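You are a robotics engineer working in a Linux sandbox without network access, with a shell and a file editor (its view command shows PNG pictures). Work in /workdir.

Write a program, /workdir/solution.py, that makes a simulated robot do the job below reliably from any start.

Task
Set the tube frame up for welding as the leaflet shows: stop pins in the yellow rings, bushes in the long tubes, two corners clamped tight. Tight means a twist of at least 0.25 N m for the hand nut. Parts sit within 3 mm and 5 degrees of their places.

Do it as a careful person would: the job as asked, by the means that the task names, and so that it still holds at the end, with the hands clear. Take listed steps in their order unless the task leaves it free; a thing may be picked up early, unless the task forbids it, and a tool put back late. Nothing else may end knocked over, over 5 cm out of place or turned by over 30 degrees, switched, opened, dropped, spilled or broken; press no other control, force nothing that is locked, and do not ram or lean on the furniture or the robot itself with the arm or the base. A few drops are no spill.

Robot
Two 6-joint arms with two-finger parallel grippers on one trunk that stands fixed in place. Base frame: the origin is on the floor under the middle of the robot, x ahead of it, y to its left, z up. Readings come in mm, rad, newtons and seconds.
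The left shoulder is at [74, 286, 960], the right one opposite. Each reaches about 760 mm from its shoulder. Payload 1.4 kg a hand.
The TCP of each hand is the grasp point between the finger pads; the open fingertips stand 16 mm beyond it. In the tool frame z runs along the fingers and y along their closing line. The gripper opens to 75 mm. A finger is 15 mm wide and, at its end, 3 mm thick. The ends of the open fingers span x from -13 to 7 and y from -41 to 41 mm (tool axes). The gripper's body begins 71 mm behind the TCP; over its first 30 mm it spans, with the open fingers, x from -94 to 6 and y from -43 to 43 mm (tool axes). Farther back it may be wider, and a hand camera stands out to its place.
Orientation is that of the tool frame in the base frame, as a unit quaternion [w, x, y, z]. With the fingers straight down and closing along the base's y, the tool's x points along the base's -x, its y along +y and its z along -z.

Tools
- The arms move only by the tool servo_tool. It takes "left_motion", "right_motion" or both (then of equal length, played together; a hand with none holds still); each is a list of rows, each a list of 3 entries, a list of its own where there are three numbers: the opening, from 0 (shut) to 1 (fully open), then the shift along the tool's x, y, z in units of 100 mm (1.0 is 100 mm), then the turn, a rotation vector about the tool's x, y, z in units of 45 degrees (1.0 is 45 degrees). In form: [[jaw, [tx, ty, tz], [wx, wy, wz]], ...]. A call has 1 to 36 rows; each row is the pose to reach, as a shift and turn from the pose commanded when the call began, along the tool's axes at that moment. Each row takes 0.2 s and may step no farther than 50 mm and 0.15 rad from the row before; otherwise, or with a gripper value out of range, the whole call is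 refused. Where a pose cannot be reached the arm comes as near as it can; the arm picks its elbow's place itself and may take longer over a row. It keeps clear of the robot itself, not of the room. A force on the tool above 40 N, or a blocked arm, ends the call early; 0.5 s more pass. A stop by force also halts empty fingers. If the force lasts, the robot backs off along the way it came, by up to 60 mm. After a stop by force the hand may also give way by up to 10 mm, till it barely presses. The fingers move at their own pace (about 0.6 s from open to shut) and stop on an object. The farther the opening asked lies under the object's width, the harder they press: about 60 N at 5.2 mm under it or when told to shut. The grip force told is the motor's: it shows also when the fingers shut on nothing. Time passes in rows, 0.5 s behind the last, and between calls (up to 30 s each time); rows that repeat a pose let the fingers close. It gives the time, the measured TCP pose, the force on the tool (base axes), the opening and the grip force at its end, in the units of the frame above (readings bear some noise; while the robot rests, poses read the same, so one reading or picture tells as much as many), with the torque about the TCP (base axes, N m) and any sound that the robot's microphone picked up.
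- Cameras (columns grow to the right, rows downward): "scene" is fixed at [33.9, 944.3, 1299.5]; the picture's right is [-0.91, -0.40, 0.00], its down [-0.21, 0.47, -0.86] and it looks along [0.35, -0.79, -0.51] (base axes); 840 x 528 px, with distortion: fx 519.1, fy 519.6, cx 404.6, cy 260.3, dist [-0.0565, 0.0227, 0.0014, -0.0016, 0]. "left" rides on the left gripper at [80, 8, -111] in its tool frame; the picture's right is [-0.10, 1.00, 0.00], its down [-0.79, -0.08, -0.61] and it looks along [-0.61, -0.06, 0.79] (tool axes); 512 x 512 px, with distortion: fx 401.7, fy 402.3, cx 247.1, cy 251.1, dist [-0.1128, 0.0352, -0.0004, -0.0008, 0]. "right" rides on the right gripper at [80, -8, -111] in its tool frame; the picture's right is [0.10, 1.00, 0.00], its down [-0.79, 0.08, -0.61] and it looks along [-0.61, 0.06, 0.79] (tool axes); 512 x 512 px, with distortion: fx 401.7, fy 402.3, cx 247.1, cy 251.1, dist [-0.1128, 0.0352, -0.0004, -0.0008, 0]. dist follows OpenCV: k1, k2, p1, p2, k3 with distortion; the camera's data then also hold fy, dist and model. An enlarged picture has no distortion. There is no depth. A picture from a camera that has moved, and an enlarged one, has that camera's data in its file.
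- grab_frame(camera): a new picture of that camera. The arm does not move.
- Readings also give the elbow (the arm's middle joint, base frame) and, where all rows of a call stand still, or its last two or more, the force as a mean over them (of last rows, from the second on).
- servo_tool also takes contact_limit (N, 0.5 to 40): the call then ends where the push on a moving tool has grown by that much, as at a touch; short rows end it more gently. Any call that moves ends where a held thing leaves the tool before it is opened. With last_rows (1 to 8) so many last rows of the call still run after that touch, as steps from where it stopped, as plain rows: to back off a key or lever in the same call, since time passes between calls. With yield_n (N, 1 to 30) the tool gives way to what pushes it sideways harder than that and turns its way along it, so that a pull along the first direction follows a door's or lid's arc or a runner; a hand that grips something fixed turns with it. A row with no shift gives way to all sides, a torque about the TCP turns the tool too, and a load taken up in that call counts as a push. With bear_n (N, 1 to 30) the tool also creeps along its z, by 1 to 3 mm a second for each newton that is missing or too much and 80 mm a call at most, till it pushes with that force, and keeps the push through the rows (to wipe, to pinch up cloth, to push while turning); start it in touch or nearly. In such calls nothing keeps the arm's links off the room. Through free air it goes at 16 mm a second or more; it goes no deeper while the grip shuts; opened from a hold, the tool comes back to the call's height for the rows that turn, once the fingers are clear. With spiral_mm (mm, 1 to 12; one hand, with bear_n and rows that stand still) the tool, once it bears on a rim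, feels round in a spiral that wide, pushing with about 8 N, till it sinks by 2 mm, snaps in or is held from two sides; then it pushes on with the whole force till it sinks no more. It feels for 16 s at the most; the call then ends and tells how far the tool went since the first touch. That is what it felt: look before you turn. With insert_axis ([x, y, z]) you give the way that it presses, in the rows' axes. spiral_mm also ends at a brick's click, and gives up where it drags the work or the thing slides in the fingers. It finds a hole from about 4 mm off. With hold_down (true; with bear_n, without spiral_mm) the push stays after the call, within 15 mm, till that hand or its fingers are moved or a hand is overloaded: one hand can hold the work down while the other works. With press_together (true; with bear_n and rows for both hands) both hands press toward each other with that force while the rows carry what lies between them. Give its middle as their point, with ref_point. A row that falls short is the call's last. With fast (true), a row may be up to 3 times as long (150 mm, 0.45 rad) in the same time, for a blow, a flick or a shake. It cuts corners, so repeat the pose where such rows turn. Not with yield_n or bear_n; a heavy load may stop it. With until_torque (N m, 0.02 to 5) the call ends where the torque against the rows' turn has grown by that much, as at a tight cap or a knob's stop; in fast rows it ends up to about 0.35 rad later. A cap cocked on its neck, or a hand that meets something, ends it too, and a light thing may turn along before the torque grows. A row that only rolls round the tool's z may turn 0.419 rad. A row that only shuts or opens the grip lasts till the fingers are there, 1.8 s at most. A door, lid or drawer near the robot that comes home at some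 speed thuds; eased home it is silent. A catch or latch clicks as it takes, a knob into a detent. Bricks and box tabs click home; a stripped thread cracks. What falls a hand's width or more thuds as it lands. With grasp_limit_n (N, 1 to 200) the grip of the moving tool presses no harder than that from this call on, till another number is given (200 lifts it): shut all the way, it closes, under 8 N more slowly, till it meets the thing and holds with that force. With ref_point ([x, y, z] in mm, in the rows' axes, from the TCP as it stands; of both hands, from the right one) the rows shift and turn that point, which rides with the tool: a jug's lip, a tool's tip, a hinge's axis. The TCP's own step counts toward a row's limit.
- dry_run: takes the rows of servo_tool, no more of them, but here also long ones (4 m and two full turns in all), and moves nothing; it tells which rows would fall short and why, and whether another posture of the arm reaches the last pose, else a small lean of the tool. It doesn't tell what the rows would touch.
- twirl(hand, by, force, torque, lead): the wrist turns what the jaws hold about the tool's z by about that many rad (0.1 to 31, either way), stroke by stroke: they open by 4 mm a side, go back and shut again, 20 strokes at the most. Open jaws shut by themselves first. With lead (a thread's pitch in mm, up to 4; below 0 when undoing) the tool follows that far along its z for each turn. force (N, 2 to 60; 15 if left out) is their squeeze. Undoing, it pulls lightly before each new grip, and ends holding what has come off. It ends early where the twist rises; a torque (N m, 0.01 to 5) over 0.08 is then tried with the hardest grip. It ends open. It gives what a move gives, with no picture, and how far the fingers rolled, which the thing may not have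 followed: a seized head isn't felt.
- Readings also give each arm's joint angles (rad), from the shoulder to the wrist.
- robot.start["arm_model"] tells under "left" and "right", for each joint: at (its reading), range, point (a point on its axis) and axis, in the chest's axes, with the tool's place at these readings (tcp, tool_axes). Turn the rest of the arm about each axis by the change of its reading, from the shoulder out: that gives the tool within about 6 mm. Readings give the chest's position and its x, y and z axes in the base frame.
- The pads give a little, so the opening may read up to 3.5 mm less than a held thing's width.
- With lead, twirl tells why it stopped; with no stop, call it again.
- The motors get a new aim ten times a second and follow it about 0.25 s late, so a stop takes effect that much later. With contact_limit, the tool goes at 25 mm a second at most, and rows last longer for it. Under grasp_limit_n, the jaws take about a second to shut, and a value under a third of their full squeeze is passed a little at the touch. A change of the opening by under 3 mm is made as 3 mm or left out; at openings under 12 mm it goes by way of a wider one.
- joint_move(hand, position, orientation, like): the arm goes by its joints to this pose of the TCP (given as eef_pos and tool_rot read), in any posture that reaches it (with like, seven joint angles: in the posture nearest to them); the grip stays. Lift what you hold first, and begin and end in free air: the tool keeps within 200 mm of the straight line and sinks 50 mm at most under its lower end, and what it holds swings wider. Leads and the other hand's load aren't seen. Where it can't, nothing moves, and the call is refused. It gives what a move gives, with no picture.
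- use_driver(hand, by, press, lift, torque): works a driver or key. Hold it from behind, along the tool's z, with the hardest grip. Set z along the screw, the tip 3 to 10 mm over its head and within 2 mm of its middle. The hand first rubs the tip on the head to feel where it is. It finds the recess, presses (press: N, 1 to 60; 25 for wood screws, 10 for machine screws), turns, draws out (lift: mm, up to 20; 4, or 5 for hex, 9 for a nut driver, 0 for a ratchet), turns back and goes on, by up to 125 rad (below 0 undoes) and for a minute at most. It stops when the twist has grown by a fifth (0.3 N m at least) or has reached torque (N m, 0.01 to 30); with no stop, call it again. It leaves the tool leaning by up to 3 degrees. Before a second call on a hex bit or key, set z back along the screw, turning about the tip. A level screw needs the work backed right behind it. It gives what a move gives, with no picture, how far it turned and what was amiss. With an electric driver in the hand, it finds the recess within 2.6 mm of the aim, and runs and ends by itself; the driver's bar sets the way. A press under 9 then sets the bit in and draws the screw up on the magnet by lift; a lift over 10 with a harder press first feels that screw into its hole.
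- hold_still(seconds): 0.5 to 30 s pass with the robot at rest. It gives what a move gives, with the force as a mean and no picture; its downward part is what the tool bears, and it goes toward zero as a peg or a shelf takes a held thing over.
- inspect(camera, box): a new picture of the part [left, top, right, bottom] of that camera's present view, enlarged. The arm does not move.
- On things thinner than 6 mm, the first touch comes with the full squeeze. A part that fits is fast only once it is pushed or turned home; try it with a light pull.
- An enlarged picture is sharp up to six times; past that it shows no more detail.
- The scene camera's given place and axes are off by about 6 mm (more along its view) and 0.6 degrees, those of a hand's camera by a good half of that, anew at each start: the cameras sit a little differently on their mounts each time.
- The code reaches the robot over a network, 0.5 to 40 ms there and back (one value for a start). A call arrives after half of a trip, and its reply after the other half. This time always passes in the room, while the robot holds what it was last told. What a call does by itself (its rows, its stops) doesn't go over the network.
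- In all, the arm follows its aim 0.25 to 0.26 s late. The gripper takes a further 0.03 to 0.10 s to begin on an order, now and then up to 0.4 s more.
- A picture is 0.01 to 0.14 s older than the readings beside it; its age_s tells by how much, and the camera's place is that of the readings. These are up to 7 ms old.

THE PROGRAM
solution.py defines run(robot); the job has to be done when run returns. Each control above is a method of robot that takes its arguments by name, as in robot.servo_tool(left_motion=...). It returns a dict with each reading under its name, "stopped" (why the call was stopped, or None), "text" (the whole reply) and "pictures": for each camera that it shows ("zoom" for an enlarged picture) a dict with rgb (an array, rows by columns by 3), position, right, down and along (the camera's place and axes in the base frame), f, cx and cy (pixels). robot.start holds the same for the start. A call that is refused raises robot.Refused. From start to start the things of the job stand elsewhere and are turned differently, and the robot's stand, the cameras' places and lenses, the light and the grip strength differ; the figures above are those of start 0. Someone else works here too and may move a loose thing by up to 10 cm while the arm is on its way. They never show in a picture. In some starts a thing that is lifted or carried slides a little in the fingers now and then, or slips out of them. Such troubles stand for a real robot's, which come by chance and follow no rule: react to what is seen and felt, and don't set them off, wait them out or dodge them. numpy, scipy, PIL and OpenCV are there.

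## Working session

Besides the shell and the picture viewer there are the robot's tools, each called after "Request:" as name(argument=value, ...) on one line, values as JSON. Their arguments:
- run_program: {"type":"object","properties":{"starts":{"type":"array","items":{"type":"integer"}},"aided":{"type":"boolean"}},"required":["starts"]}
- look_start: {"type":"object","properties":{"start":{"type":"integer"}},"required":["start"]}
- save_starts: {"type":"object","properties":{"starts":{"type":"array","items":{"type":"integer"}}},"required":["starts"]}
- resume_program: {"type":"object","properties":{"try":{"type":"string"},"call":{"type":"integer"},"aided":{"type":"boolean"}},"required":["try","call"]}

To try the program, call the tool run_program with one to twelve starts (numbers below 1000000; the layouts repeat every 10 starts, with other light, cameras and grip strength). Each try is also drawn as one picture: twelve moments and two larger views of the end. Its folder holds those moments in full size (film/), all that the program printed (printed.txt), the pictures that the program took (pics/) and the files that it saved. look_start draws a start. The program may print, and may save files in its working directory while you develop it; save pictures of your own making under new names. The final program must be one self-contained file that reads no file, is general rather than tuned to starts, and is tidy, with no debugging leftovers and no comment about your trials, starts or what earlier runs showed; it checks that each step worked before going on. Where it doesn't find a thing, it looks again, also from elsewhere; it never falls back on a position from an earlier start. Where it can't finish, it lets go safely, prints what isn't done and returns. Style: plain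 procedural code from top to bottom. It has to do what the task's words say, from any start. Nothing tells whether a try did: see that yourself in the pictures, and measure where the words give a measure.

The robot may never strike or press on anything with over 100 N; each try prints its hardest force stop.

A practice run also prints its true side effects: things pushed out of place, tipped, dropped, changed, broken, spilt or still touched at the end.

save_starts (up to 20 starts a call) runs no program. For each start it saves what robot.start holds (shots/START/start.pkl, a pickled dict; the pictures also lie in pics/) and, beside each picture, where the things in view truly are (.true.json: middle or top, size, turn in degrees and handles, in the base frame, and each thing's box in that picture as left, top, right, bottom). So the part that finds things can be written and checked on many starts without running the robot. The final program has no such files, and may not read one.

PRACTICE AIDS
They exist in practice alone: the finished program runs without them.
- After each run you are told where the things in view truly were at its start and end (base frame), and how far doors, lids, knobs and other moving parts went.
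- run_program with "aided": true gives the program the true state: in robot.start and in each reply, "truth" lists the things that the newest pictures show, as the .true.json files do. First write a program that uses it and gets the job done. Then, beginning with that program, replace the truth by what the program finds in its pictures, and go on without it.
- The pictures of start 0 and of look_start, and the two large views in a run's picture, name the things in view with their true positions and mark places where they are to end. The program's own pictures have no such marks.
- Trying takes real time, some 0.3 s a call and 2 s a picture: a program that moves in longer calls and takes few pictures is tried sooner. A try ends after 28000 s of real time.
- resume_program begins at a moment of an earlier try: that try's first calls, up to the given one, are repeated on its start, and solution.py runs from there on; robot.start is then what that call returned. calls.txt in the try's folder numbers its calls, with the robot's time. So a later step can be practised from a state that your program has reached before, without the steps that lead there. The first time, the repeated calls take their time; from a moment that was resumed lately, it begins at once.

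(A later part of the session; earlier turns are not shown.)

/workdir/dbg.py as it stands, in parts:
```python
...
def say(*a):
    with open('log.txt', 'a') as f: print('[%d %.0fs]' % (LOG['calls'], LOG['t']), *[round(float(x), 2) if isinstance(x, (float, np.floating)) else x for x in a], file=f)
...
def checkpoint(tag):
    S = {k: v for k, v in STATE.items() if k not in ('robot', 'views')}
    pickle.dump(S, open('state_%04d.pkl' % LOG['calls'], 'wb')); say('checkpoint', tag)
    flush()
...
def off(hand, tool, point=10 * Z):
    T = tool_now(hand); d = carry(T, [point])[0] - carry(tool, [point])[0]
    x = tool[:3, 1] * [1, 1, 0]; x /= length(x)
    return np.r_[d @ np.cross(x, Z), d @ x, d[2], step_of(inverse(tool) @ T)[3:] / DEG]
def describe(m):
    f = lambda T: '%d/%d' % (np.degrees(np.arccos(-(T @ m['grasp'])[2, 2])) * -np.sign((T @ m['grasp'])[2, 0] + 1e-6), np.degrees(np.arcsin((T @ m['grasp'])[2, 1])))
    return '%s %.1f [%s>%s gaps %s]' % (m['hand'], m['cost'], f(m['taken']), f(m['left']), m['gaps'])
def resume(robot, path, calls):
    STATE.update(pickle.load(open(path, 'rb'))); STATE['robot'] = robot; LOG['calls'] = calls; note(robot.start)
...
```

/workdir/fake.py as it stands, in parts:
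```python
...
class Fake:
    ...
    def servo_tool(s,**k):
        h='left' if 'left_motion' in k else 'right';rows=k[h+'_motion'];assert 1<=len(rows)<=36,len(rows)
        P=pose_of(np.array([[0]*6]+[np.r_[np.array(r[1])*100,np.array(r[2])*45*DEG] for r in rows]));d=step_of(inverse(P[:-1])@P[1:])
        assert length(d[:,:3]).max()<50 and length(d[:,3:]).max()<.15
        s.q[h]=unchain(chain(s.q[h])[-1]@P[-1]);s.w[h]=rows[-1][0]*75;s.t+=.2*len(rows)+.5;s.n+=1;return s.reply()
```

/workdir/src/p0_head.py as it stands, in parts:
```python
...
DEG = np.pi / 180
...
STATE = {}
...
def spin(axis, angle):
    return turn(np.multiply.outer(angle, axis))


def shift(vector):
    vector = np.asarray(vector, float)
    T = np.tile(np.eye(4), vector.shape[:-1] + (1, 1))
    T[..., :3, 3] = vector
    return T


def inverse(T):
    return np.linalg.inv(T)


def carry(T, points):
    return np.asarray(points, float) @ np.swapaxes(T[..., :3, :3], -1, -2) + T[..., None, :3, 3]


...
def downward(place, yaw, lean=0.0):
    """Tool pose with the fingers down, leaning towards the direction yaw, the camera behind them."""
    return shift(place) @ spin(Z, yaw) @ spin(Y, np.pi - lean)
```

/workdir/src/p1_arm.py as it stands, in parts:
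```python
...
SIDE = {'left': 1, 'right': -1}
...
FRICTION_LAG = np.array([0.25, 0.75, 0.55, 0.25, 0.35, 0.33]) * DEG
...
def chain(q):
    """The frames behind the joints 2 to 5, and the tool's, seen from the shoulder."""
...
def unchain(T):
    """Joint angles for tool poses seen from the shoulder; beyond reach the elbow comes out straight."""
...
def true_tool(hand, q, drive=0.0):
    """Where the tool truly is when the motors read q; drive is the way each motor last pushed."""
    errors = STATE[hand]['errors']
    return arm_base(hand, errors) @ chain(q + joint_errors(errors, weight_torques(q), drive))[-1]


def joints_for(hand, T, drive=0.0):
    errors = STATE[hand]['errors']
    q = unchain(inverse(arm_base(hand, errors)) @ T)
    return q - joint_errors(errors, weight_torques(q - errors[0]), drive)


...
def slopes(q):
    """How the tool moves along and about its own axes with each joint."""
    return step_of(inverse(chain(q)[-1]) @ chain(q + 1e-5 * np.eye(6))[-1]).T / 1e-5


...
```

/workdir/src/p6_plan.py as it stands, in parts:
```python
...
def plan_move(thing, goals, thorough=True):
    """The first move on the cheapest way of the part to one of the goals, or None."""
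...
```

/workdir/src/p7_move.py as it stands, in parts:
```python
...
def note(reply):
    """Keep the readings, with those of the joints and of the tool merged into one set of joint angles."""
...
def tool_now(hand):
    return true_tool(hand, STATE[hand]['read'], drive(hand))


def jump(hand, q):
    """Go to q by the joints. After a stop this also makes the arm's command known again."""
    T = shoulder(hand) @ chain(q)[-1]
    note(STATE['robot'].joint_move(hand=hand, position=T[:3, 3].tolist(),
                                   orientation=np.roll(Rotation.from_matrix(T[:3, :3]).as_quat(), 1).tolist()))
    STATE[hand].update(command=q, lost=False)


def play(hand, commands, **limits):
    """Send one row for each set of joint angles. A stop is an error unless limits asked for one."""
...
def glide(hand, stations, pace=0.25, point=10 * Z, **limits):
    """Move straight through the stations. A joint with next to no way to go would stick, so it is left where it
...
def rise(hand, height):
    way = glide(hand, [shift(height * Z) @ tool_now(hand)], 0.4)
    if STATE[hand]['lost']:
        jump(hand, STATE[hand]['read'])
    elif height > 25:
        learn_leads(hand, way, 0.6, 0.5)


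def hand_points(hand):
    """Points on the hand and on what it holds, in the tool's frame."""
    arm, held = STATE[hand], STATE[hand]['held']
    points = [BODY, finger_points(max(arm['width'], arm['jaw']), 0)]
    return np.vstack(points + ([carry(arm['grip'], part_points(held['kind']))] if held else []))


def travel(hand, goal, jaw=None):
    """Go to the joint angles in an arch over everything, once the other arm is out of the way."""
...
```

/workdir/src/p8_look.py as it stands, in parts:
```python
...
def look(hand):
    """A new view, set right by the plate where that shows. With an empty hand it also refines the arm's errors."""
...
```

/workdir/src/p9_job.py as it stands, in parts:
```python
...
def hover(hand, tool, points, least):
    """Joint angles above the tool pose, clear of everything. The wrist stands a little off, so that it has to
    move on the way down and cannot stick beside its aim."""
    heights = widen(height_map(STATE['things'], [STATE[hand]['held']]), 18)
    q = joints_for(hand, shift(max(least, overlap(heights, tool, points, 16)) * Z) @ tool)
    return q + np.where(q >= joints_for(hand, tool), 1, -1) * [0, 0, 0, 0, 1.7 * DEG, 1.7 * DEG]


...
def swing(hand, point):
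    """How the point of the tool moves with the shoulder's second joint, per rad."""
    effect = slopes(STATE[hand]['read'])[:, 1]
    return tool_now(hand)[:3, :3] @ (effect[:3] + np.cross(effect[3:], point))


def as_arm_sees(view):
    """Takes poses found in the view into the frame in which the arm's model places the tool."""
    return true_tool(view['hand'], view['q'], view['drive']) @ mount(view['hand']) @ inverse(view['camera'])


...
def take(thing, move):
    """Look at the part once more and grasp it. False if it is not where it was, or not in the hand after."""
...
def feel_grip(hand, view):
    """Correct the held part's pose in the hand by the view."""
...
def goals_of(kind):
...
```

```bash
cd /workdir; cat src/p6*.py src/p8*.py; cat dbg.py lib.py q.sh build.py r.py
```

```text
# ---------------------------------------------------------------- choosing grasps

# Width between the fingers, height of the fingertips in the part's frame, and places along the part.
GRIPS = {'pin': (24, 2.0, [0]), 'bush': (24, 6.5, [0]), 'washer': (26, -3.0, [0]), 'nut': (38.5, -7.0, [0]),
         'bar': (22, -4.5, [0, 15, -15, 32, -32]), 'short tube': (25, -8.5, [0, 15, -15, 30, -30]),
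         'long tube': (25, -8.5, [0, 15, -15, 30, -30, 50, -50])}
# From roomy to tight: how far each finger opens, the margin kept round it, and the cost.
ROOMS = [(8, 7, 0.0), (5, 4, 0.5), (3, 2, 2.0)]
BODY = np.vstack([box(np.linspace(-95, 8, 7), np.linspace(-43, 43, 6), (-70, -93)),
                  box((30, 55), (-12, 12), (-118,)), box((79, 103), (-20, 0, 20), (-113, -137))]
                 + [circle(32, z, 8) - 44 * X for z in (-120, -150, -180)])


def finger_points(width, gap):
    rows = []
    for z in (16, 12, 8, 1, -6, -14, -23, -32, -43, -55, -68):
        back, thick = (np.interp(-z, -FINGER[:, 0], FINGER[:, column]) for column in (1, 2))
        sides = np.outer([1, -1], [width / 2 + 1, width / 2 + gap + thick]).ravel()
        rows.append(box(np.linspace(back, 7, int((7 - back) / 13) + 2), sides, (z,)))
    return np.vstack(rows)


def part_points(kind):
    """Points all over the part's surface."""
    corners = np.vstack(SHAPES[kind]['solids'])
    if len(corners) > 8:
        return corners[::4]
    return np.linspace(corners[corners[:, 0] > 0], corners[corners[:, 0] > 0] * [-1, 1, 1], 25).reshape(-1, 3)


def widen(heights, margin):
    return cv2.dilate(heights, cv2.getStructuringElement(cv2.MORPH_ELLIPSE, (2 * margin + 1,) * 2))


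def overlap(heights, tools, points, margins):
    """How far each tool pose has to rise for the points to keep their margins above the heights."""
    points = carry(tools, points)
    return (height_at(heights, points) + margins - points[..., 2]).max(-1)


def surroundings(without=()):
    heights = height_map(STATE['things'], without)
    return {margin: widen(heights, margin) for margin in (0, 2, 4, 7, 12)}


def room_for(tools, width, maps):
    """For each tool pose the first of ROOMS that the hand has there, or their number for none."""
    rooms = np.full(len(tools), len(ROOMS))
    for index, (gap, margin, _) in list(enumerate(ROOMS))[::-1]:
        tried = np.flatnonzero(rooms == index + 1)
        fingers = finger_points(width, gap)
        clear = overlap(maps[margin], tools[tried], fingers, 1 + (16 - fingers[:, 2]) * margin / 100) < 0
        clear &= overlap(maps[12 if margin > 2 else 7], tools[tried], BODY, 2 + margin) < 0
        rooms[tried[clear]] = index
    return rooms


def grasps_of(kind):
    """Tool poses in the part's frame, and what each costs."""
    _, lowest, places = GRIPS[kind]
    leans = np.r_[-180:-145:10, -145:-30:5, -30:35:10, 35:57:3, 60:125:10, 125:150:5, 150:180:10]
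    leans = leans if 'shank' in SHAPES[kind] else leans[abs(leans) < 60]
    pad = np.array([-2 if kind == 'nut' else 0, 0, 10])
    tips = np.array([(7, 0, 16), (-5, 0, 16), (-13, 0, 9), (-20, 0, 1)]) - pad
    grasps, costs = [], []
    for yaw, place, lean in itertools.product([0, np.pi][:1 + ('tube' in kind)], places, leans * DEG):
        slope = np.clip(lean, -0.8, 0.8)
        depth = (tips @ [np.sin(slope), 0, np.cos(slope)]).max()
        grasps.append(downward([place, 0, lowest + depth], yaw, lean) @ shift(-pad))
        costs.append((place / 30) ** 2)
    return np.array(grasps), np.array(costs)


def stances(kind, T, may_roll=True):
    """Poses in which the part may be taken from T or left there, and what each costs."""
    period = SHAPES[kind]['period']
    if period < 180:
        return T @ spin(Z, np.arange(0, 360, 10) * DEG), np.zeros(36)
    rolls = np.array([0, 6, -6, 12, -12, 18, -18, 24, -24][:9 if may_roll else 1])
    edges = -np.c_[0 * rolls, np.sign(rolls) * GRIPS[kind][0] / 2, 0 * rolls + SHAPES[kind]['rests'][0][1]]
    rolled = shift(edges) @ spin(X, rolls * DEG) @ shift(-edges)
    poses = (T @ spin(Z, np.arange(0, 360, period) * DEG))[:, None] @ rolled
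    return poses.reshape(-1, 4, 4), np.tile(abs(rolls) / 7, len(poses))


def chances(kind, poses, costs, grasps, maps):
    """For each hand and grasp: the least cost of holding the part in one of the poses, that pose and the room."""
    tools = poses[:, None] @ grasps
    costs = costs[:, None] + (np.arccos(np.clip(-tools[..., 2, 2], -1, 1)) / (40 * DEG)) ** 2
    if 'shank' in SHAPES[kind] and abs(poses[0, 2, 2]) < 0.5:
        costs = costs + (tools[..., 2, 1] / 0.25) ** 2
    tried = costs < 7
    totals, rooms = np.full((2,) + costs.shape, np.inf), np.full(costs.shape, len(ROOMS))
    for total, hand in zip(totals, SIDE):
        total[tried] = costs[tried] + np.maximum(strain(hand, tools[tried]), strain(hand, shift(45 * Z) @ tools[tried]))
    tried = np.isfinite(totals).any(0)
    rooms[tried] = room_for(tools[tried], GRIPS[kind][0], maps)
    totals += np.array([cost for _, _, cost in ROOMS] + [np.inf])[rooms]
    best = totals.argmin(1)
    return totals.min(1), poses[best], rooms[best, np.arange(len(grasps))]


def resting_places(thing, maps):
    """Free places where the part can be put down on its way: plain holes, the plate's top and the table."""
    kind, shape, places = thing['kind'], SHAPES[thing['kind']], []
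    rests, flat = shape['rests'][:1], -widen(-maps[0], 4)
    if 'shank' in shape:
        places = [shift(hole + (rests[0][1] - shape['shank']) * Z) for hole in GRID[~RINGED]
                  if height_at(maps[12], hole + circle(12, 0, 8)).max() < 1]
        rests = [] if thing['T'][2, 2] > 0.9 else shape['rests'][1:2]
    for (roll, middle), x, y in itertools.product(rests, range(-175, 176, 50), range(-475, 476, 50)):
        support = height_at(maps[0], np.array([x, y]))
        if support in (TABLE, 0) and cv2.pointPolygonTest(STATE['table'], (x, y), True) > 0:
            for yaw in np.arange(0, shape['period'] or 360 * (roll > 0), 30) if radius_of(kind) > 40 or roll else [0]:
                T = shift([x, y, support + middle]) @ spin(Z, yaw * DEG) @ spin(X, roll * DEG)
                points = carry(T, part_points(kind))
                if height_at(maps[12], points).max() <= support <= height_at(flat, points).min():
                    places.append(T)
    return places


def plan_move(thing, goals, thorough=True):
    """The first move on the cheapest way of the part to one of the goals, or None."""
    kind, maps = thing['kind'], surroundings([thing])
    grasps, grasp_costs = grasps_of(kind)
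    poses, costs = stances(kind, thing['T'], False)
    if kind == 'nut':
        costs = costs + np.array([0, 1.5, np.inf, np.inf, np.inf, 1.5] * 6)
    take, taken, take_rooms = chances(kind, poses, costs, grasps, maps)
    take = take + grasp_costs
    places = list(goals)
    options = [chances(kind, *stances(kind, T), grasps, maps) for T in places]
    leave = np.array([option[0] for option in options])
    if thorough and np.isfinite(take).any() and (take + leave).min() > 3.5:
        places += resting_places(thing, maps)
        options += [chances(kind, *stances(kind, T, False), grasps, maps) for T in places[len(goals):]]
        at = np.array([option[0] for option in options])
        leave = np.concatenate([leave, np.inf + at[len(goals):]])
        for _ in range(3):
            onward = 2.5 + (at + grasp_costs + leave.min(0)).min((1, 2))
            leave[len(goals):] = (at + onward[:, None, None])[len(goals):]
    detours = np.array([length(T[:3, 3] - thing['T'][:3, 3]) / 2000 for T in places])
    totals = take + leave + detours[:, None, None]
    place, side, grasp = np.unravel_index(totals.argmin(), totals.shape)
    if not np.isfinite(totals.min()):
        return None
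    _, left, leave_rooms = options[place]
    return dict(cost=totals.min(), hand=list(SIDE)[side], grasp=grasps[grasp], final=place < len(goals),
                place=places[place], taken=taken[side, grasp], left=left[side, grasp],
                gaps=[ROOMS[rooms[side, grasp]][0] for rooms in (take_rooms, leave_rooms)])


# ---------------------------------------------------------------- looking about

PARTS = {'rack': 1, 'long tube': 2, 'short tube': 2, 'bar': 2, 'nut': 2, 'bush': 2, 'washer': 2, 'pin': 8}


def snap(hand):
    arm = STATE[hand]
    picture = STATE['robot'].grab_frame(camera=hand)['pictures'][hand]
    view = make_view(hand, picture, arm['read'], drive(hand), arm['width'])
    log_view(view)  # DBG
    return view


def look(hand):
    """A new view, set right by the plate where that shows. With an empty hand it also refines the arm's errors."""
    view = snap(hand)
    before = view['camera']  # DBG
    sighting = sight_plate(view, view['camera'], 0.7)
    if sighting: say('sight', step_of(mount(hand) @ inverse(before) @ view['camera'] @ inverse(mount(hand))) / [1, 1, 1, DEG, DEG, DEG])  # DBG
    if sighting and not STATE[hand]['held']:
        STATE[hand]['sightings'].append(sighting)
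        calibrate(hand)
    return view


def lookouts(hand, clearance):
    """Many tool poses from which the hand may take a picture."""
    low, high = [-1.5, 170, -170, -0.6, -0.5, -1.7], [1.5, 680, 130, 1.0, 0.5, 1.7]
    bearing, radius, height, pitch, side, roll = np.random.default_rng(0).uniform(low, high, (9000, 6)).T
    tools = arm_base(hand, STATE[hand]['errors']) @ spin(Z, bearing) @ shift(np.c_[radius, 0 * radius, height]) \
        @ spin(Y, np.pi - pitch) @ spin(X, side) @ spin(Z, roll)
    places = carry(inverse(STATE['floor']), tools[:, :3, 3])
    apart = length(places[:, :2] + [-60, 300 * SIDE[hand]])
    tools = tools[(strain(hand, tools) < 0.1) & (places[:, 0] > 230) & (apart > 340)]
    heights = widen(height_map(STATE['things']), 30)
    return tools[overlap(heights, tools, np.vstack([BODY, finger_points(0, 0)[::4]]), clearance) < 0]


def visibility(hand, tools, spots, heights, sharp):
    """From 0 to 1, how well the camera at each tool pose shows each spot; nearer than sharp is no better."""
    cameras = (tools @ mount(hand)).astype(np.float32)
    seen = carry(inverse(cameras), spots)
    across, down = (seen[..., k] / np.maximum(seen[..., 2], 1) for k in (0, 1))
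    inside = (abs(across) < 0.56) & (down > -0.56) & (down < np.minimum(0.4, abs(across) * 1.2 - 0.22))
    rays = (cameras[:, None, :3, 3] - spots) / length(seen)[..., None]
    for distance in (22, 35, 55, 85, 130, 190):
        inside &= height_at(heights, spots + distance * rays) < spots[:, 2] + distance * rays[..., 2]
    return inside * np.clip(rays[..., 2] / 0.5 - 0.6, 0, 1) * np.minimum(1, sharp / length(seen)) ** 2


def look_over(spots, count, sharp=330, hands=tuple(SIDE), without=()):
    """Take views that together show the spots best, unlike the views taken lately for the same end."""
    heights = height_map(STATE['things'], without)
    poses = {hand: lookouts(hand, 30) for hand in hands}
    worth = np.vstack([visibility(hand, some, spots, heights, sharp) for hand in hands
                       for some in np.array_split(poses[hand], 20)])
    options = [(hand, T) for hand in hands for T in poses[hand]]
    eyes = np.array([(T @ mount(hand))[:3, 3] for hand, T in options])
    ease = np.array([0.8 if STATE[hand]['parked'] and count < 4 else 1.0 for hand, _ in options])
    need, chosen = np.ones(len(spots)), []
    for _ in range(count):
        fresh = np.clip(length(eyes[:, None] - STATE['eyes'][-count - 3:]).min(1) / 90, 0.3, 1)
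        best = np.argmax(worth @ need * ease * fresh)
        need *= 1 - 0.7 * worth[best]
        STATE['eyes'].append(eyes[best])
        chosen.append((options[best][0], joints_for(*options[best])))
    views = []
    for hand, q in sorted(chosen, key=lambda one: (STATE[one[0]]['parked'], one[0], -one[1][0] * SIDE[one[0]])):
        travel(hand, q, 0)
        views.append(look(hand))
    return views


def find_plate():
    """Find the plate and each arm's errors against it."""
    for hand in SIDE:
        jump(hand, polar(hand, 55, 270, 1000, 3))
    views = []
    for hand in SIDE:
        for pose in ((-15, 380, 1060, 28), (-48, 380, 1060, 28), (-35, 280, 1010, 3)):
            travel(hand, polar(hand, *pose), 0)
            views.append(snap(hand))
    middle = rough_plate(views)
    if middle is None:
        raise RuntimeError('the plate was not found')
    STATE['floor'] = shift(-middle) @ STATE['floor']
    STATE['things'] = [part('leaflet', shift([130, y, TABLE])) for y in (-120, 120)]
    for hand in list(SIDE)[::-1]:
        tools = lookouts(hand, 55)
        worth = visibility(hand, tools, GRID, height_map([]), 260).sum(1)
        q = joints_for(hand, tools[worth > 0.45 * worth.max()])
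        own = [view for view in views if view['hand'] == hand]
        for _ in range(3):
            chosen = [view['q'] for view in own]
            for _ in range(7):
                chosen.append(q[length(q[:, None] - chosen).min(1).argmax()])
            for pose in sorted(chosen[len(own):], key=lambda pose: pose[5]):
                travel(hand, pose, 0)
                own.append(snap(hand))
            STATE[hand].update(errors=ERROR_MEAN.copy(), sightings=[])
            if learn_errors(hand, own):
                break
        else:
            raise RuntimeError(f'the {hand} camera could not measure the plate')
        say(hand, len(STATE[hand]['sightings']), calibrate(hand), STATE[hand]['errors'][0] / DEG, STATE[hand]['errors'][4, :3])  # DBG
        views = [view for view in views if view['hand'] != hand] + own
    STATE['things'] = find_leaflet(views) or STATE['things']
    return views


def table_spots(step):
    spots = box(np.arange(-220, 360, step), np.arange(-590, 591, step), (TABLE + 24,))
    return spots[height_at(height_map(STATE['things']), spots) == TABLE]


def missing(kind):
    return PARTS[kind] - sum(thing['kind'] == kind for thing in STATE['things'])


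def search(kinds, views, near=np.zeros(3), within=np.inf):
    """Find the missing parts of these kinds in the views, looking closer at doubtful finds and taking more views."""
    spots = table_spots(min(36, within / 6))
    spots = spots[length(spots[:, :2] - near[:2]) < within]
    for attempt in range(3):
        doubtful = [thing for kind in kinds if missing(kind)
                    for thing in discover(views, kind, missing(kind), near, within)[:missing(kind) + 1]]
        if attempt == 2 or not any(missing(kind) for kind in kinds):
            break
        for thing in doubtful:
            views += look_over(thing['T'][:3, 3] + square(10, 10), 2, 200)
        if attempt or not doubtful:
            views += look_over(spots, 8 if within > 200 else 3, 260)


def take_stock():
    views = find_plate()
    views += look_over(table_spots(36), 16)
    search(list(PARTS), views)
    places = [thing['T'][:2, 3] for thing in STATE['things']] + list(GRID[:, :2])
    STATE['table'] = cv2.convexHull(np.float32(places))


# ---- development only
import pickle, time, os, traceback
np.set_printoptions(precision=2, suppress=True, linewidth=200)
LOG = dict(moves=[], views=[], calls=0, t=0, pics=0)
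def say(*a):
    with open('log.txt', 'a') as f: print('[%d %.0fs]' % (LOG['calls'], LOG['t']), *[round(float(x), 2) if isinstance(x, (float, np.floating)) else x for x in a], file=f)
def log_move(hand, commands, reply):
    a = STATE[hand]
    LOG['moves'].append(dict(hand=hand, call=LOG['calls'], before=a['command'], commands=commands, read=a['read'], held=a['held'] and a['held']['kind'], force=reply[hand + '_wrist_force'], torque=reply[hand + '_ft_torque'], width=a['width'], jaw=a['jaw'], stopped=reply['stopped'], t=reply['t']))
    if reply['stopped'] or 'short' in reply['text'] or 'heard' in reply['text'] or 'sound' in reply['text']: say('REPLY', ' | '.join(l for l in reply['text'].split('\n') if not l.startswith(('left_', 'right_', 'chest', 't:')))[:400])
def log_view(view):
    view['call'] = LOG['calls']; LOG['views'].append(view)
def light(view):
    return {k: v for k, v in view.items() if k not in ('rgb', 'frame', 'free')}
def checkpoint(tag):
    S = {k: v for k, v in STATE.items() if k not in ('robot', 'views')}
    pickle.dump(S, open('state_%04d.pkl' % LOG['calls'], 'wb')); say('checkpoint', tag)
    flush()
def flush():
    pickle.dump(dict(moves=LOG['moves'], views=[light(v) for v in LOG['views']]), open('log.pkl', 'wb'))
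def off(hand, tool, point=10 * Z):
    T = tool_now(hand); d = carry(T, [point])[0] - carry(tool, [point])[0]
    x = tool[:3, 1] * [1, 1, 0]; x /= length(x)
    return np.r_[d @ np.cross(x, Z), d @ x, d[2], step_of(inverse(tool) @ T)[3:] / DEG]
def describe(m):
    f = lambda T: '%d/%d' % (np.degrees(np.arccos(-(T @ m['grasp'])[2, 2])) * -np.sign((T @ m['grasp'])[2, 0] + 1e-6), np.degrees(np.arcsin((T @ m['grasp'])[2, 1])))
    return '%s %.1f [%s>%s gaps %s]' % (m['hand'], m['cost'], f(m['taken']), f(m['left']), m['gaps'])
def resume(robot, path, calls):
    STATE.update(pickle.load(open(path, 'rb'))); STATE['robot'] = robot; LOG['calls'] = calls; note(robot.start)
class Counted:
    def __init__(self, robot): self.r = robot; self.start = robot.start; self.Refused = robot.Refused
    def __getattr__(self, name):
        def call(**k):
            r = getattr(self.r, name)(**k); LOG['calls'] += 1; LOG['t'] = r.get('t', LOG['t']); LOG['last'] = r
            return r
        return call
_run = run
def run(robot):
    try: _run(Counted(robot))
    except Exception: say(traceback.format_exc()); print(traceback.format_exc()[-600:])
    checkpoint('end')
import pickle,json,glob,time,sys,os
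for _f in sorted(glob.glob('/workdir/src/p*.py')): exec(compile(open(_f).read(),_f,'exec'))
np.set_printoptions(precision=2,suppress=True,linewidth=220)
def tcp(r,h):
    w,x,y,z=r[h+'_tool_rot'];T=shift(r[h+'_eef_pos']);T[:3,:3]=Rotation.from_quat([x,y,z,w]).as_matrix();return T
def mk(p,R):
    T=shift(p);T[:3,:3]=R;return T
def load(f):
    p=json.load(open(f+'.json'));p['rgb']=cv2.imread(f+'.png')[...,::-1].copy();return p
def readcam(p):
    R=np.stack([p['right'],p['down'],p['along']],1);u,_,v=np.linalg.svd(R);return mk(p['position'],u@v)
def truth(s):
    T={}
    for c in('scene','left','right'):
        for t in json.load(open(f'/workdir/shots/{s}/pics/000_{c}.true.json'))['things']: T[(t['name'],tuple(t['centre']))]=t
    return list(T.values())
def kind_of(n): return n if 'tube' in n else n.split()[-1]
def tile(ims,nc,sc=1):
    ims=[cv2.resize(np.clip(i,0,255).astype(np.uint8),None,fx=sc,fy=sc,interpolation=cv2.INTER_AREA if sc<1 else cv2.INTER_CUBIC) for i in ims]
    H=max(i.shape[0] for i in ims);W=max(i.shape[1] for i in ims);o=np.zeros((H*((len(ims)+nc-1)//nc),W*nc,3),np.uint8)
    for k,i in enumerate(ims):o[k//nc*H:k//nc*H+i.shape[0],k%nc*W:k%nc*W+i.shape[1]]=i if i.ndim==3 else i[...,None]
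    return o[...,::-1]
def loadv(s):
    S,V=pickle.load(open(f'/tmp/v{s}.pkl','rb'));STATE.clear();STATE.update(S)
    for v in V:v['rgb']=v['rgb'].astype(np.float32)
    return V
def mosaic(V,z,x0=-420,x1=420,y0=-760,y1=760,cell=1.5,best=True):
    xs=np.arange(x1,x0,-cell);ys=np.arange(y1,y0,-cell);P=np.stack(np.broadcast_arrays(xs[:,None],ys[None],z+0.),-1);acc=0;W=0
    for v in V:
        uv=pixels(v,P);d=P-v['camera'][:3,3];w=visible(v,uv)*(-d[...,2]/length(d))**(12 if best else 1)*(d@v['camera'][:3,2]>0)
        acc=acc+w[...,None]*sample(v['rgb'],uv);W=W+w
    return acc/np.maximum(W,1e-12)[...,None]
PLATE={0:(482,100),1:(382,-200),2:(532,50),3:(482,100),4:(532,50),5:(432,100),6:(482,100),7:(382,-200),8:(482,100),9:(532,50)}
def draw(v,kind,T,heights=None,im=None,sc=1,col=(0,255,0)):
    p,n,t,_=outline(v,kind,T,heights)
    for a in pixels(v,p): cv2.circle(im,tuple(np.round(((a+.5)*sc-.5)*16).astype(int)),12,col,-1,cv2.LINE_AA,4)
def crop(v,kind,T,heights=None,size=150,mm=None):
    c=pixels(v,T[None,:3,3])[0];r=v['K'][0,0]*(mm or np.abs(np.vstack(SHAPES[kind]['solids'])).max()*1.3+8)/length(T[:3,3]-v['camera'][:3,3]);s=size/2/r
    M=np.array([[s,0,size/2-s*c[0]],[0,s,size/2-s*c[1]]]);im=np.clip(255*(np.maximum(cv2.warpAffine(v['rgb'],M,(size,size),flags=cv2.INTER_CUBIC),0)/255)**.7,0,255).astype(np.uint8)
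    p,n,t,_=outline(v,kind,T,heights)
    for a in pixels(v,p): cv2.circle(im,tuple(np.round((M@[*a,1])*16).astype(int).tolist()),10,(0,255,0),-1,cv2.LINE_AA,4)
    return im
def fileview(f,h='right',width=75):
    p=load(f);return make_view(h,p,unchain(inverse(shoulder(h))@readcam(p)@inverse(MOUNT[h])),0.,width)
def snap_to(v,k,T0,H=None,r=12,gap=3.):
    p,n,ti,_=outline(v,k,T0,H);d=np.stack(np.meshgrid(np.arange(-r,r+.1,1.),np.arange(-r,r+.1,1.),[0]),-1).reshape(-1,3)
    return shift(d[contrast(v,pixels(v,p+d[:,None]),n,ti,gap).mean(1).argmax()])@T0
def rundir(n,s): return '/workdir/runs/%03d_start%d'%(n,s)
def getstate(n,s,call=None):
    f=sorted(glob.glob(rundir(n,s)+'/state_*.pkl'))
    f=f[-1] if call is None else [g for g in f if int(g[-8:-4])<=call][-1]
    STATE.clear();STATE.update(pickle.load(open(f,'rb')));return int(f[-8:-4])
def getlog(n,s):
    L=pickle.load(open(rundir(n,s)+'/log.pkl','rb'))
    for i,v in enumerate(L['views']): v.setdefault('index',i+1-len(L['views']))
    return L
def getview(n,s,lv):
    f=sorted([g for g in glob.glob(rundir(n,s)+'/pics/*.png') if '/000_' not in g],key=lambda g:int(os.path.basename(g).split('_')[0]))[lv['index']-1][:-4]
    v=make_view(lv['hand'],load(f),lv['q'],lv['drive'],lv['width']);v['call']=lv['call'];v['model']=v['camera'];v['logged']=lv['camera'];return v
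def versus(s,things):
    TR=truth(s%10);o={}
    for p in things:
        k=p['kind'];tr=[t for t in TR if kind_of(t['name'])==k];c=p['T'][:3,3]+[*PLATE[s%10],776];t=min(tr,key=lambda t:length(t['centre']-c)) if tr else None
        e=length(t['centre']-c) if t else 99
        o.setdefault(k,[]).append('%.2f:%s%s'%(p.get('score',0),'%.0f'%e if e<20 else '(%d,%d)'%tuple(p['T'][:2,3]),'' if p['T'][2,2]>.9 else 'L%.1f'%p['T'][2,2])+('!' if e<20 and (t['tilt']>5)!=(p['T'][2,2]<.9) else ''))
    return ' | '.join(k[:5]+' '+' '.join(v) for k,v in o.items())
def getviews(n,s,lo=0,hi=10**6):
    V=[]
    for lv in getlog(n,s)['views']:
        if lo<=lv['call']<=hi: v=getview(n,s,lv);v['camera']=v['logged'];V.append(v)
    return V
#!/bin/bash
# show the log of the newest run(s)
n=$(ls /workdir/runs | tail -1 | cut -c1-3); for d in /workdir/runs/${n}_*; do echo "== $d"; grep -v checkpoint $d/log.txt; done; date
import sys,glob
s=''.join(open(f).read() for f in sorted(glob.glob('/workdir/src/p*.py')))
if sys.argv[1:]==['final']: s=''.join(l for l in s.splitlines(True) if not l.rstrip().endswith('# DBG'))
else:
    s+=open('/workdir/dbg.py').read()
    for f in sys.argv[1:]: s+=open(f).read()
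open('/workdir/solution.py','w').write(s);compile(s,'solution.py','exec');print(len(s.splitlines()),'lines')
def _run(robot):
    resume(robot, '/workdir/runs/011_start1/state_0105.pkl', 105)
    h = 'right'; a = STATE[h]; a['leads'] = np.outer([1, -1], FRICTION_LAG)
    for hole, yaw in (((-50, -50), .2), ((100, 50), .4)):
      left = shift([*hole, 1.5]) @ spin(Z, yaw)
      for k, (dx, dy, how) in enumerate(((0, 0, 'own'), (0, 0, 'own'), (3, 0, 'own'), (0, 3, 'own'), (-3, 0, 'spiral'), (0, 3, 'spiral'))):
        travel(h, hover(h, left @ inverse(a['grip']), hand_points(h), 40))
        view = look(h); feel_grip(h, view)
        tool = shift([dx, dy, 0]) @ as_arm_sees(view) @ left @ inverse(a['grip']); foot = carry(a['grip'], [-20.5 * Z])[0]
        s = swing(h, foot); mouth = shift(19 * Z) @ tool
        aim(h, shift(4 * s / s[2]) @ mouth, foot, 0.8)
        s = swing(h, foot); gap = off(h, mouth, foot)[2]
        play(h, a['command'] + np.linspace(0, 1, 6)[1:, None] * (gap + 7) / -s[2] * np.eye(6)[1])
        say('DIP', dx, dy, off(h, mouth, foot), (a['command'] - a['read']) / DEG)
        if off(h, mouth, foot)[2] > -3.5:
            if how == 'own':
                t = np.linspace(0, 1, 34); r = 2 + 6 * t; d = np.c_[r * np.cos(t * 4.2 * 6.283), r * np.sin(t * 4.2 * 6.283), 0 * t]
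                d = np.vstack([d, d[-1] / 2, 0 * d[-1]]); T = true_tool(h, a['read'])
                J = slopes(a['read']); J[:3] += np.cross(J[3:].T, foot).T; J = T[:3, :3] @ J[:3]; use = [1, 3, 4]
                dq = np.zeros((36, 6)); dq[:, use] = d @ np.linalg.inv(J[:, use]).T
                play(h, a['command'] + dq)
            else:
                down = (tool_now(h)[:3, :3].T @ -Z).tolist()
                r = robot.servo_tool(right_motion=[[0, [0, 0, 0], [0, 0, 0]]] * 3, bear_n=6, spiral_mm=5, insert_axis=down); note(r)
                say(r['stopped'], [l for l in r['text'].split('\n') if not l.startswith(('left_', 'right_', 'chest'))]); a.update(command=a['read'], lost=True)
            say('SEARCH', how, off(h, mouth, foot), (a['command'] - a['read']) / DEG)
        rise(h, 45)
```

View /workdir/start0/pics/000_scene.png

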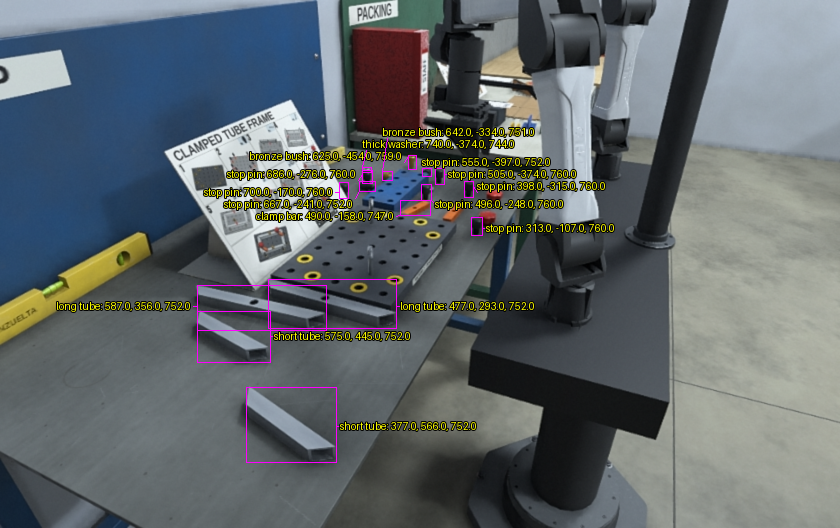

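```bash
cd /workdir; cat runs/011_start1/log.txt | head -40; cat > r.py <<'E'
def brief(r): return ' | '.join(l for l in r['text'].split('\n') if not l.startswith(('left_', 'right_', 'chest', 't:')))[:500]
def _run(robot):
    resume(robot, '/workdir/st1b.pkl', 83)
    for h in SIDE: STATE[h]['leads'] = np.outer([1, -1], FRICTION_LAG)
    loose = [t for t in STATE['things'] if t['kind'] == 'pin']
    moves = [(m, t) for t in loose for m in [plan_move(t, goals_of('pin'), False)] if m]
    move, thing = min(moves, key=lambda p: p[0]['cost'])
    say('MOVE', thing['T'][:2, 3], describe(move))
    if not take(thing, move): return say('no grasp')
    h = move['hand']; a = STATE[h]; checkpoint('held')
    for hole, yaw in (((-50, -50), .2), ((100, 50), .4)):
      left = shift([*hole, 1.5]) @ spin(Z, yaw)
      for k, (dx, dy, how) in enumerate(((0, 0, 'spiral'), (3, 0, 'spiral'), (0, 3, 'spiral'), (-3, 0, 'own'), (0, 3, 'own'))):
        travel(h, hover(h, left @ inverse(a['grip']), hand_points(h), 40))
        view = look(h); feel_grip(h, view); say('width', a['width'])
        if a['width'] < 15: return
        tool = shift([dx, dy, 0]) @ as_arm_sees(view) @ left @ inverse(a['grip']); foot = carry(a['grip'], [-20.5 * Z])[0]
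        mouth = shift(19 * Z) @ tool
        glide(h, [shift(3 * Z) @ mouth], 0.25, foot)
        say('GATE', dx, dy, how, off(h, mouth, foot), (a['command'] - a['read']) / DEG)
        if how == 'own':
            s = swing(h, foot); gap = off(h, mouth, foot)[2]
            play(h, a['command'] + np.linspace(0, 1, 6)[1:, None] * (gap + 7) / -s[2] * np.eye(6)[1])
            say('DIP', off(h, mouth, foot), (a['command'] - a['read']) / DEG); look(h)
            if off(h, mouth, foot)[2] > -3.5:
                t = np.linspace(0, 1, 34); r = 3 + 8 * t; d = np.c_[r * np.cos(t * 4.2 * 6.283), r * np.sin(t * 4.2 * 6.283), 0 * t]
                d = np.vstack([d, d[-1] / 2, 0 * d[-1]]); T = true_tool(h, a['read'])
                J = slopes(a['read']); J[:3] += np.cross(J[3:].T, foot).T; J = T[:3, :3] @ J[:3]; use = [1, 3, 4]
                dq = np.zeros((36, 6)); dq[:, use] = d @ np.linalg.inv(J[:, use]).T
                play(h, a['command'] + dq)
        else:
            down = (tool_now(h)[:3, :3].T @ -Z).tolist()
            r = robot.servo_tool(**{h + '_motion': [[0, [0, 0, 0], [0, 0, 0]]] * 3}, bear_n=8, spiral_mm=5, insert_axis=down); note(r)
            say(r['stopped'], brief(r), r[h + '_wrist_force']); a.update(command=a['read'], lost=True)
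        say('SEARCH', how, off(h, mouth, foot), (a['command'] - a['read']) / DEG); look(h)
        rise(h, 45)
E
python3 build.py r.py; ls runs | tail -5
```

```text
[83 0s] checkpoint pin
[83 0s] MOVE pin [-164. -126.] [-100. -100.] right 0.0 [0/0>0/0 gaps [8, 8]]
[85 161s] seen pin 0.44 [0. 0. 0.] [1.13 0.33 0.2 ]
[86 163s] at grasp [-2.68  0.7  -1.05 -0.58  0.68  0.21]
[87 164s] closed 23.0 [-3.71  1.27 -1.65 -0.93  0.69  0.3 ]
[89 168s] REPLY right hand out of reach, approached as far as the arm can: row 2 (row 2: the arm would meet the robot's body; short by 9.0 mm and 0.0 rad) | right joints allow a turn about the tool's z of: [0.0, -1.92]
[91 168s] sight [-0.66  0.16 -0.39 -0.14 -0.18 -0.08]
[91 168s] grip 0.72 (0.66026839041238, np.float64(0.5294117647058824)) [ 0.69 -0.   -0.45  0.26  0.06  0.01]
[92 171s] entered [-1.47  0.11  8.82 -0.3   0.19 -0.12] [ 0.18  2.34  1.11 -2.6  -0.42  0.49]
[95 175s] sight [ 0.14  0.46 -0.32  0.01  0.04 -0.08]
[95 175s] grip 0.95 (0.9625674685804982, np.float64(0.5294117647058824)) [ 0.23 -0.04 -0.44  0.19 -0.6   0.01]
[96 178s] entered [-2.66 -0.63  8.81  0.31  0.42  0.07] [ 0.12  2.29  1.09 -2.78 -0.55  0.22]
[99 182s] sight [ 0.52  0.42 -0.08 -0.01  0.15 -0.04]
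[99 182s] grip 0.77 (0.7755109320141368, np.float64(0.52)) [ 0.16 -0.03 -0.17  0.06 -0.15 -0.  ]
[100 184s] entered [-2.76 -0.92  9.03  0.22  0.52 -0.08] [ 0.11  2.26  1.17 -2.91 -0.37  0.52]
[103 188s] sight [ 0.27 -0.29 -0.3   0.05  0.04  0.08]
[103 188s] grip 0.71 (0.7058960647600961, np.float64(0.52)) [-0.   -0.02  0.04  0.15 -0.11  0.  ]
[104 191s] entered [-1.26 -0.68  9.03  0.55  0.41  0.01] [-0.12  2.09  1.42 -2.88 -0.64  0.16]
[105 193s] Traceback (most recent call last):
  File "solution.py", line 1357, in run
    try: _run(Counted(robot))
         ~~~~^^^^^^^^^^^^^^^^
  File "solution.py", line 1363, in _run
    set_all('pin')
    ~~~~~~~^^^^^^^
  File "solution.py", line 1299, in set_all
    raise RuntimeError('no way in')
RuntimeError: no way in

[105 193s] checkpoint end
1439 lines
009_start1
010_start1
011_start1
012_start1
013_start1
```

Request:
resume_program(try="009_start1", call=83)

```text
start 1: the program ran to its end; ended at 381 s after 79 calls; force stops 0; side effects: ff stop1 is still touched; picture: runs/014_start1/film.png
truly, at the start (base frame, mm): stop pin middle [541.0, -132.0, 760.0], turned -175.0 degrees; stop pin middle [216.0, -325.0, 760.0], turned -23.0 degrees; stop pin middle [246.0, -605.0, 760.0], turned -60.0 degrees; stop pin middle [360.0, -516.0, 760.0], turned 117.0 degrees; stop pin middle [393.0, -661.0, 760.0], turned -72.0 degrees; stop pin middle [545.0, -694.0, 760.0], turned -104.0 degrees; stop pin middle [310.0, -542.0, 760.0], turned -137.0 degrees; stop pin middle [397.0, -530.0, 752.0], turned 111.0 degrees; long tube middle [414.0, 91.0, 752.0], turned 180.0 degrees; long tube middle [380.0, 20.0, 752.0], turned -5.0 degrees; short tube middle [440.0, 313.0, 752.0], turned -137.0 degrees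; short tube middle [500.0, 167.0, 752.0], turned -21.0 degrees; bronze bush middle [597.0, -565.0, 759.0], turned -21.0 degrees; clamp bar middle [435.0, -753.0, 747.0], turned -110.0 degrees; thick washer middle [337.0, -719.0, 744.0], turned -161.0 degrees; bronze bush middle [301.0, -397.0, 759.0], turned -28.0 degrees
truly, at the end (base frame, mm): stop pin middle [541.0, -132.0, 760.0], turned -175.0 degrees; stop pin middle [475.0, -147.0, 835.0], turned -90.0 degrees; stop pin middle [246.0, -605.0, 760.0], turned -60.0 degrees; stop pin middle [360.0, -516.0, 760.0], turned 117.0 degrees; stop pin middle [393.0, -661.0, 760.0], turned -72.0 degrees; stop pin middle [545.0, -694.0, 760.0], turned -104.0 degrees; stop pin middle [310.0, -542.0, 760.0], turned -137.0 degrees; stop pin middle [397.0, -530.0, 752.0], turned 111.0 degrees; long tube middle [414.0, 91.0, 752.0], turned 180.0 degrees; long tube middle [380.0, 20.0, 752.0], turned -5.0 degrees; short tube middle [440.0, 313.0, 752.0], turned -137.0 degrees; short tube middle [500.0, 167.0, 752.0], turned -21.0 degrees; bronze bush middle [597.0, -565.0, 759.0], turned -21.0 degrees; clamp bar middle [435.0, -753.0, 747.0], turned -110.0 degrees; thick washer middle [337.0, -719.0, 744.0], turned -161.0 degrees; bronze bush middle [301.0, -397.0, 759.0], turned -28.0 degrees
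```

```bash
cd /workdir; ./q.sh
```

```text
== /workdir/runs/014_start1
[83 0s] MOVE [-164. -126.] right 0.0 [0/0>0/0 gaps [8, 8]]
[85 162s] seen pin 0.67 [-0.  0.  0.] [0.52 1.8  0.65]
[86 165s] at grasp [-0.45  2.77 -2.43 -0.58 -0.31  0.5 ]
[87 166s] closed 23.0 [-0.3   2.6  -2.49 -0.54 -0.37  0.51]
[90 172s] sight [ 0.51  0.52 -0.08 -0.02  0.11 -0.11]
[90 172s] grip 0.74 (0.7319498516075739, np.float64(0.52)) [ 0.5  -0.08 -0.9   0.01  0.32  0.  ]
[90 172s] width 22.9
[91 174s] GATE 0 0 spiral [-1.66  0.33  0.29 -0.23  0.45 -0.21] [ 0.15  0.3   0.24  0.   -0.24  0.66]
[92 192s] None right joints allow a turn about the tool's z of: [2.094, -2.269] | the right tool went since the first touch: [-0.7, 0.3, 0.4] [-0.6, -2.4, 7.4]
[92 192s] SEARCH spiral [ -0.77   2.21 -19.42   1.43  -1.63  -0.33] [0. 0. 0. 0. 0. 0.]
[93 192s] sight [-0.52 -1.88 -0.81  0.25 -0.08  0.07]
[97 197s] sight [ 0.14  0.42 -0.21 -0.02  0.01 -0.04]
[97 197s] grip 0.76 (0.7686450452533671, np.float64(0.5294117647058824)) [ 0.01  0.13  0.12  0.16 -0.46  0.  ]
[97 197s] width 22.9
[98 199s] GATE 3 0 spiral [-3.69  0.63  1.39  0.26  0.57 -0.24] [-0.21  0.36  0.11 -0.21 -0.39  0.24]
[99 217s] None right joints allow a turn about the tool's z of: [2.094, -2.269] | the right tool went since the first touch: [-0.8, 0.3, 0.2] [-0.3, -2.9, 7.9]
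[99 217s] SEARCH spiral [ -2.59   2.1  -19.64   1.12  -0.97   0.11] [0. 0. 0. 0. 0. 0.]
[100 217s] sight [-0.09 -1.48 -0.78  0.19  0.    0.1 ]
[104 222s] sight [ 0.44  0.08  0.09 -0.11 -0.01  0.1 ]
[104 222s] grip 0.79 (0.7793737565894816, np.float64(0.5)) [ 0.15 -0.17 -0.29 -0.18 -0.24 -0.  ]
[104 222s] width 22.9
[105 224s] GATE 0 3 spiral [-4.04  1.52  1.2   0.    0.74 -0.11] [ 0.11  0.25  0.25 -0.44 -0.33  0.2 ]
[106 241s] None right joints allow a turn about the tool's z of: [2.094, -2.094] | the right tool went since the first touch: [-0.9, -1.4, 0.0] [2.9, 0.5, 9.4]
[106 241s] SEARCH spiral [-2.68  1.19 -0.92 -2.56 -1.3  -0.04] [0. 0. 0. 0. 0. 0.]
[107 241s] sight [ 0.15  0.7  -0.81 -0.29 -0.02  0.07]
[111 246s] sight [ 0.16  0.05 -0.   -0.03  0.03  0.01]
[111 246s] grip 0.81 (0.8076070625576548, np.float64(0.5)) [ 0.17  0.02 -0.28 -0.07 -0.01 -0.  ]
[111 246s] width 22.9
[112 247s] GATE -3 0 own [-2.56  1.09  1.91 -0.24  0.39 -0.26] [ 0.04  0.28  0.36 -0.26 -0.35  0.44]
[113 249s] DIP [-3.4   0.94 -0.45 -0.18  0.72 -0.05] [ 0.04  1.81  0.35 -0.11 -0.41  0.25]
[114 249s] sight [ 0.22  0.   -0.57  0.04 -0.02  0.08]
[115 257s] SEARCH own [-3.41  1.43 -0.38 -0.3   1.23  0.03] [ 0.04  1.33  0.97 -0.76 -0.29  0.18]
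[116 257s] sight [ 0.43 -0.32 -0.47 -0.03  0.06  0.11]
[119 261s] sight [ 0.19  0.77 -0.06 -0.04  0.03 -0.08]
[119 261s] grip 0.68 (0.6709015420765343, np.float64(0.5)) [-0.08 -0.01  0.04  0.    0.08 -0.  ]
[119 261s] width 22.9
[120 262s] GATE 0 3 own [-1.99 -0.79  1.19 -0.58 -0.06  0.48] [ 0.11  0.43 -0.16  0.39 -0.28  0.4 ]
[121 264s] DIP [-2.99  0.33 -0.45 -0.55  0.75  0.45] [-0.    1.45  0.41 -0.14 -0.3   0.22]
[122 264s] sight [ 0.55  0.11 -0.52  0.05  0.11 -0.04]
[123 272s] SEARCH own [-3.41 -0.45 -0.42 -0.93  0.98  0.8 ] [ 0.25  1.31  0.57 -0.38  0.01  0.3 ]
[124 272s] sight [ 0.44  0.69 -0.45 -0.03  0.04 -0.04]
[127 277s] sight [ 0.18  0.26 -0.14 -0.03  0.03  0.04]
[127 277s] grip 0.59 (0.5938312866009565, np.float64(0.5)) [ 0.34 -0.   -0.45 -0.03 -0.18 -0.  ]
[127 277s] width 22.9
[128 279s] GATE 0 0 spiral [-1.34  2.02 -1.03 -0.32  0.31 -0.04] [ 0.05  0.07  0.16  0.09 -0.28  0.34]
[129 298s] None right joints allow a turn about the tool's z of: [2.094, -2.094] | the right tool went since the first touch: [-0.5, -0.7, 0.2] [5.8, 1.3, 8.7]
[129 298s] SEARCH spiral [  0.03   0.51 -19.29  -0.48  -2.19  -0.06] [0. 0. 0. 0. 0. 0.]
[130 298s] sight [-0.19 -0.15 -1.28 -0.05 -0.02  0.04]
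[134 303s] sight [ 0.44  0.56 -0.07 -0.02  0.06 -0.02]
[134 303s] grip 0.62 (0.6355495029418329, np.float64(0.5)) [-0.29  0.08  0.38  0.12  0.14  0.01]
[134 303s] width 22.9
[135 305s] GATE 3 0 spiral [-2.81  1.67  1.31  0.    0.66 -0.06] [ 0.12  0.51 -0.44 -0.03 -0.43  0.25]
[136 323s] None right joints allow a turn about the tool's z of: [2.094, -2.094] | the right tool went since the first touch: [-0.6, -0.7, 0.0] [4.2, 2.6, 8.2]
[136 323s] SEARCH spiral [ -2.45   0.42 -19.87  -0.67  -1.21  -0.17] [0. 0. 0. 0. 0. 0.]
[137 323s] sight [ 0.19  1.41 -1.31 -0.08 -0.01 -0.09]
[141 328s] sight [ 0.95 -0.36  0.06 -0.    0.09  0.12]
[141 328s] grip 0.57 (0.5617822944338454, np.float64(0.5)) [-0.09  0.02 -0.02  0.06 -0.5   0.  ]
[141 328s] width 22.9
[142 330s] GATE 0 3 spiral [ 0.18  0.77  3.54 -0.31 -0.2   0.01] [-0.04  0.5  -0.04  0.11 -0.38  0.33]
[143 348s] None right joints allow a turn about the tool's z of: [2.094, -2.094] | the right tool went since the first touch: [-0.8, 0.5, 0.1] [-4.0, -3.3, 6.5]
[143 348s] SEARCH spiral [ 0.85  2.34 -1.51  0.43 -1.34  0.35] [0. 0. 0. 0. 0. 0.]
[144 348s] sight [ 0.35 -2.1  -1.53  0.05  0.06  0.11]
[148 352s] sight [ 0.35  1.24  0.26 -0.    0.04 -0.11]
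[148 352s] grip 0.84 (0.8382358033409392, np.float64(0.5)) [ 0.12 -0.   -0.08 -0.01  0.17 -0.01]
[148 352s] width 22.9
[149 354s] GATE -3 0 own [-2.05  1.53 -0.49 -0.4   0.63 -0.19] [-0.15 -0.04  0.24  0.14 -0.24  0.42]
[150 356s] DIP [-2.55  0.88 -0.37 -0.42  0.77  0.01] [-0.09  0.72  0.36 -0.02 -0.23  0.32]
[151 356s] sight [ 0.76  0.5  -0.23 -0.01  0.06 -0.06]
[152 364s] SEARCH own [-7.51 -2.48 -0.44 -0.91  1.56  0.94] [ 0.32  0.93 -0.23 -0.44  0.12  0.11]
[153 364s] sight [ 0.84  0.9  -0.52  0.03  0.07 -0.06]
[156 368s] sight [ 0.21  0.3  -0.09 -0.05  0.03  0.04]
[156 368s] grip 0.61 (0.6132148303628588, np.float64(0.5)) [-0.02 -0.02 -0.06 -0.03 -0.24 -0.  ]
[156 368s] width 22.9
[157 369s] GATE 0 3 own [-0.11  2.9   2.42 -0.82  0.25 -0.09] [-0.06  0.26  0.1  -0.11 -0.43  0.3 ]
[158 371s] DIP [ 0.34  1.12  0.28 -0.85  0.42  0.23] [ 0.05  0.93  0.69 -0.28 -0.41  0.22]
[159 371s] sight [ 0.33  0.27 -0.15 -0.02  0.05  0.  ]
[160 379s] SEARCH own [-4.75  1.02 -0.21 -1.42  1.33  0.63] [ 0.22  1.06  0.13 -0.82  0.04  0.13]
[161 379s] sight [ 0.85  0.68 -0.47 -0.09  0.06  0.02]
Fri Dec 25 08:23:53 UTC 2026
```

```bash
cd /workdir; cat > r.py <<'E'
def _run(robot):
    resume(robot, '/workdir/st1b.pkl', 83)
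    for h in SIDE: STATE[h]['leads'] = np.outer([1, -1], FRICTION_LAG)
    h = 'right'; a = STATE[h]
    T = downward([60, -20, 130], .3)
    travel(h, joints_for(h, T), 40); jump(h, a['read'])
    def show(tag):
        c, r = chain(a['command'])[-1], chain(a['read'])[-1]
        say(tag, (a['command'] - a['read']) / DEG, a['read'] / DEG, (c - r)[:3, 3])
    show('start')
    for sign in (-1, 1):
        for k in range(12):
            play(h, unchain(shift(sign * 3 * Z) @ chain(a['command'])[-1])[None]); show('z%+d' % sign)
        note(robot.hold_still(seconds=3)); show('hold')
    for j, step in ((0, .15), (1, .4), (2, .3), (3, .2), (4, .2)):
        for sign in (1, -1):
            for k in range(7):
                play(h, (a['command'] + np.eye(6)[j] * sign * step * DEG)[None]); show('J%d%+d' % (j + 1, sign))
    show('before'); jump(h, a['command']); show('jumped')
E
python3 build.py r.py
```

```text
1422 lines
```

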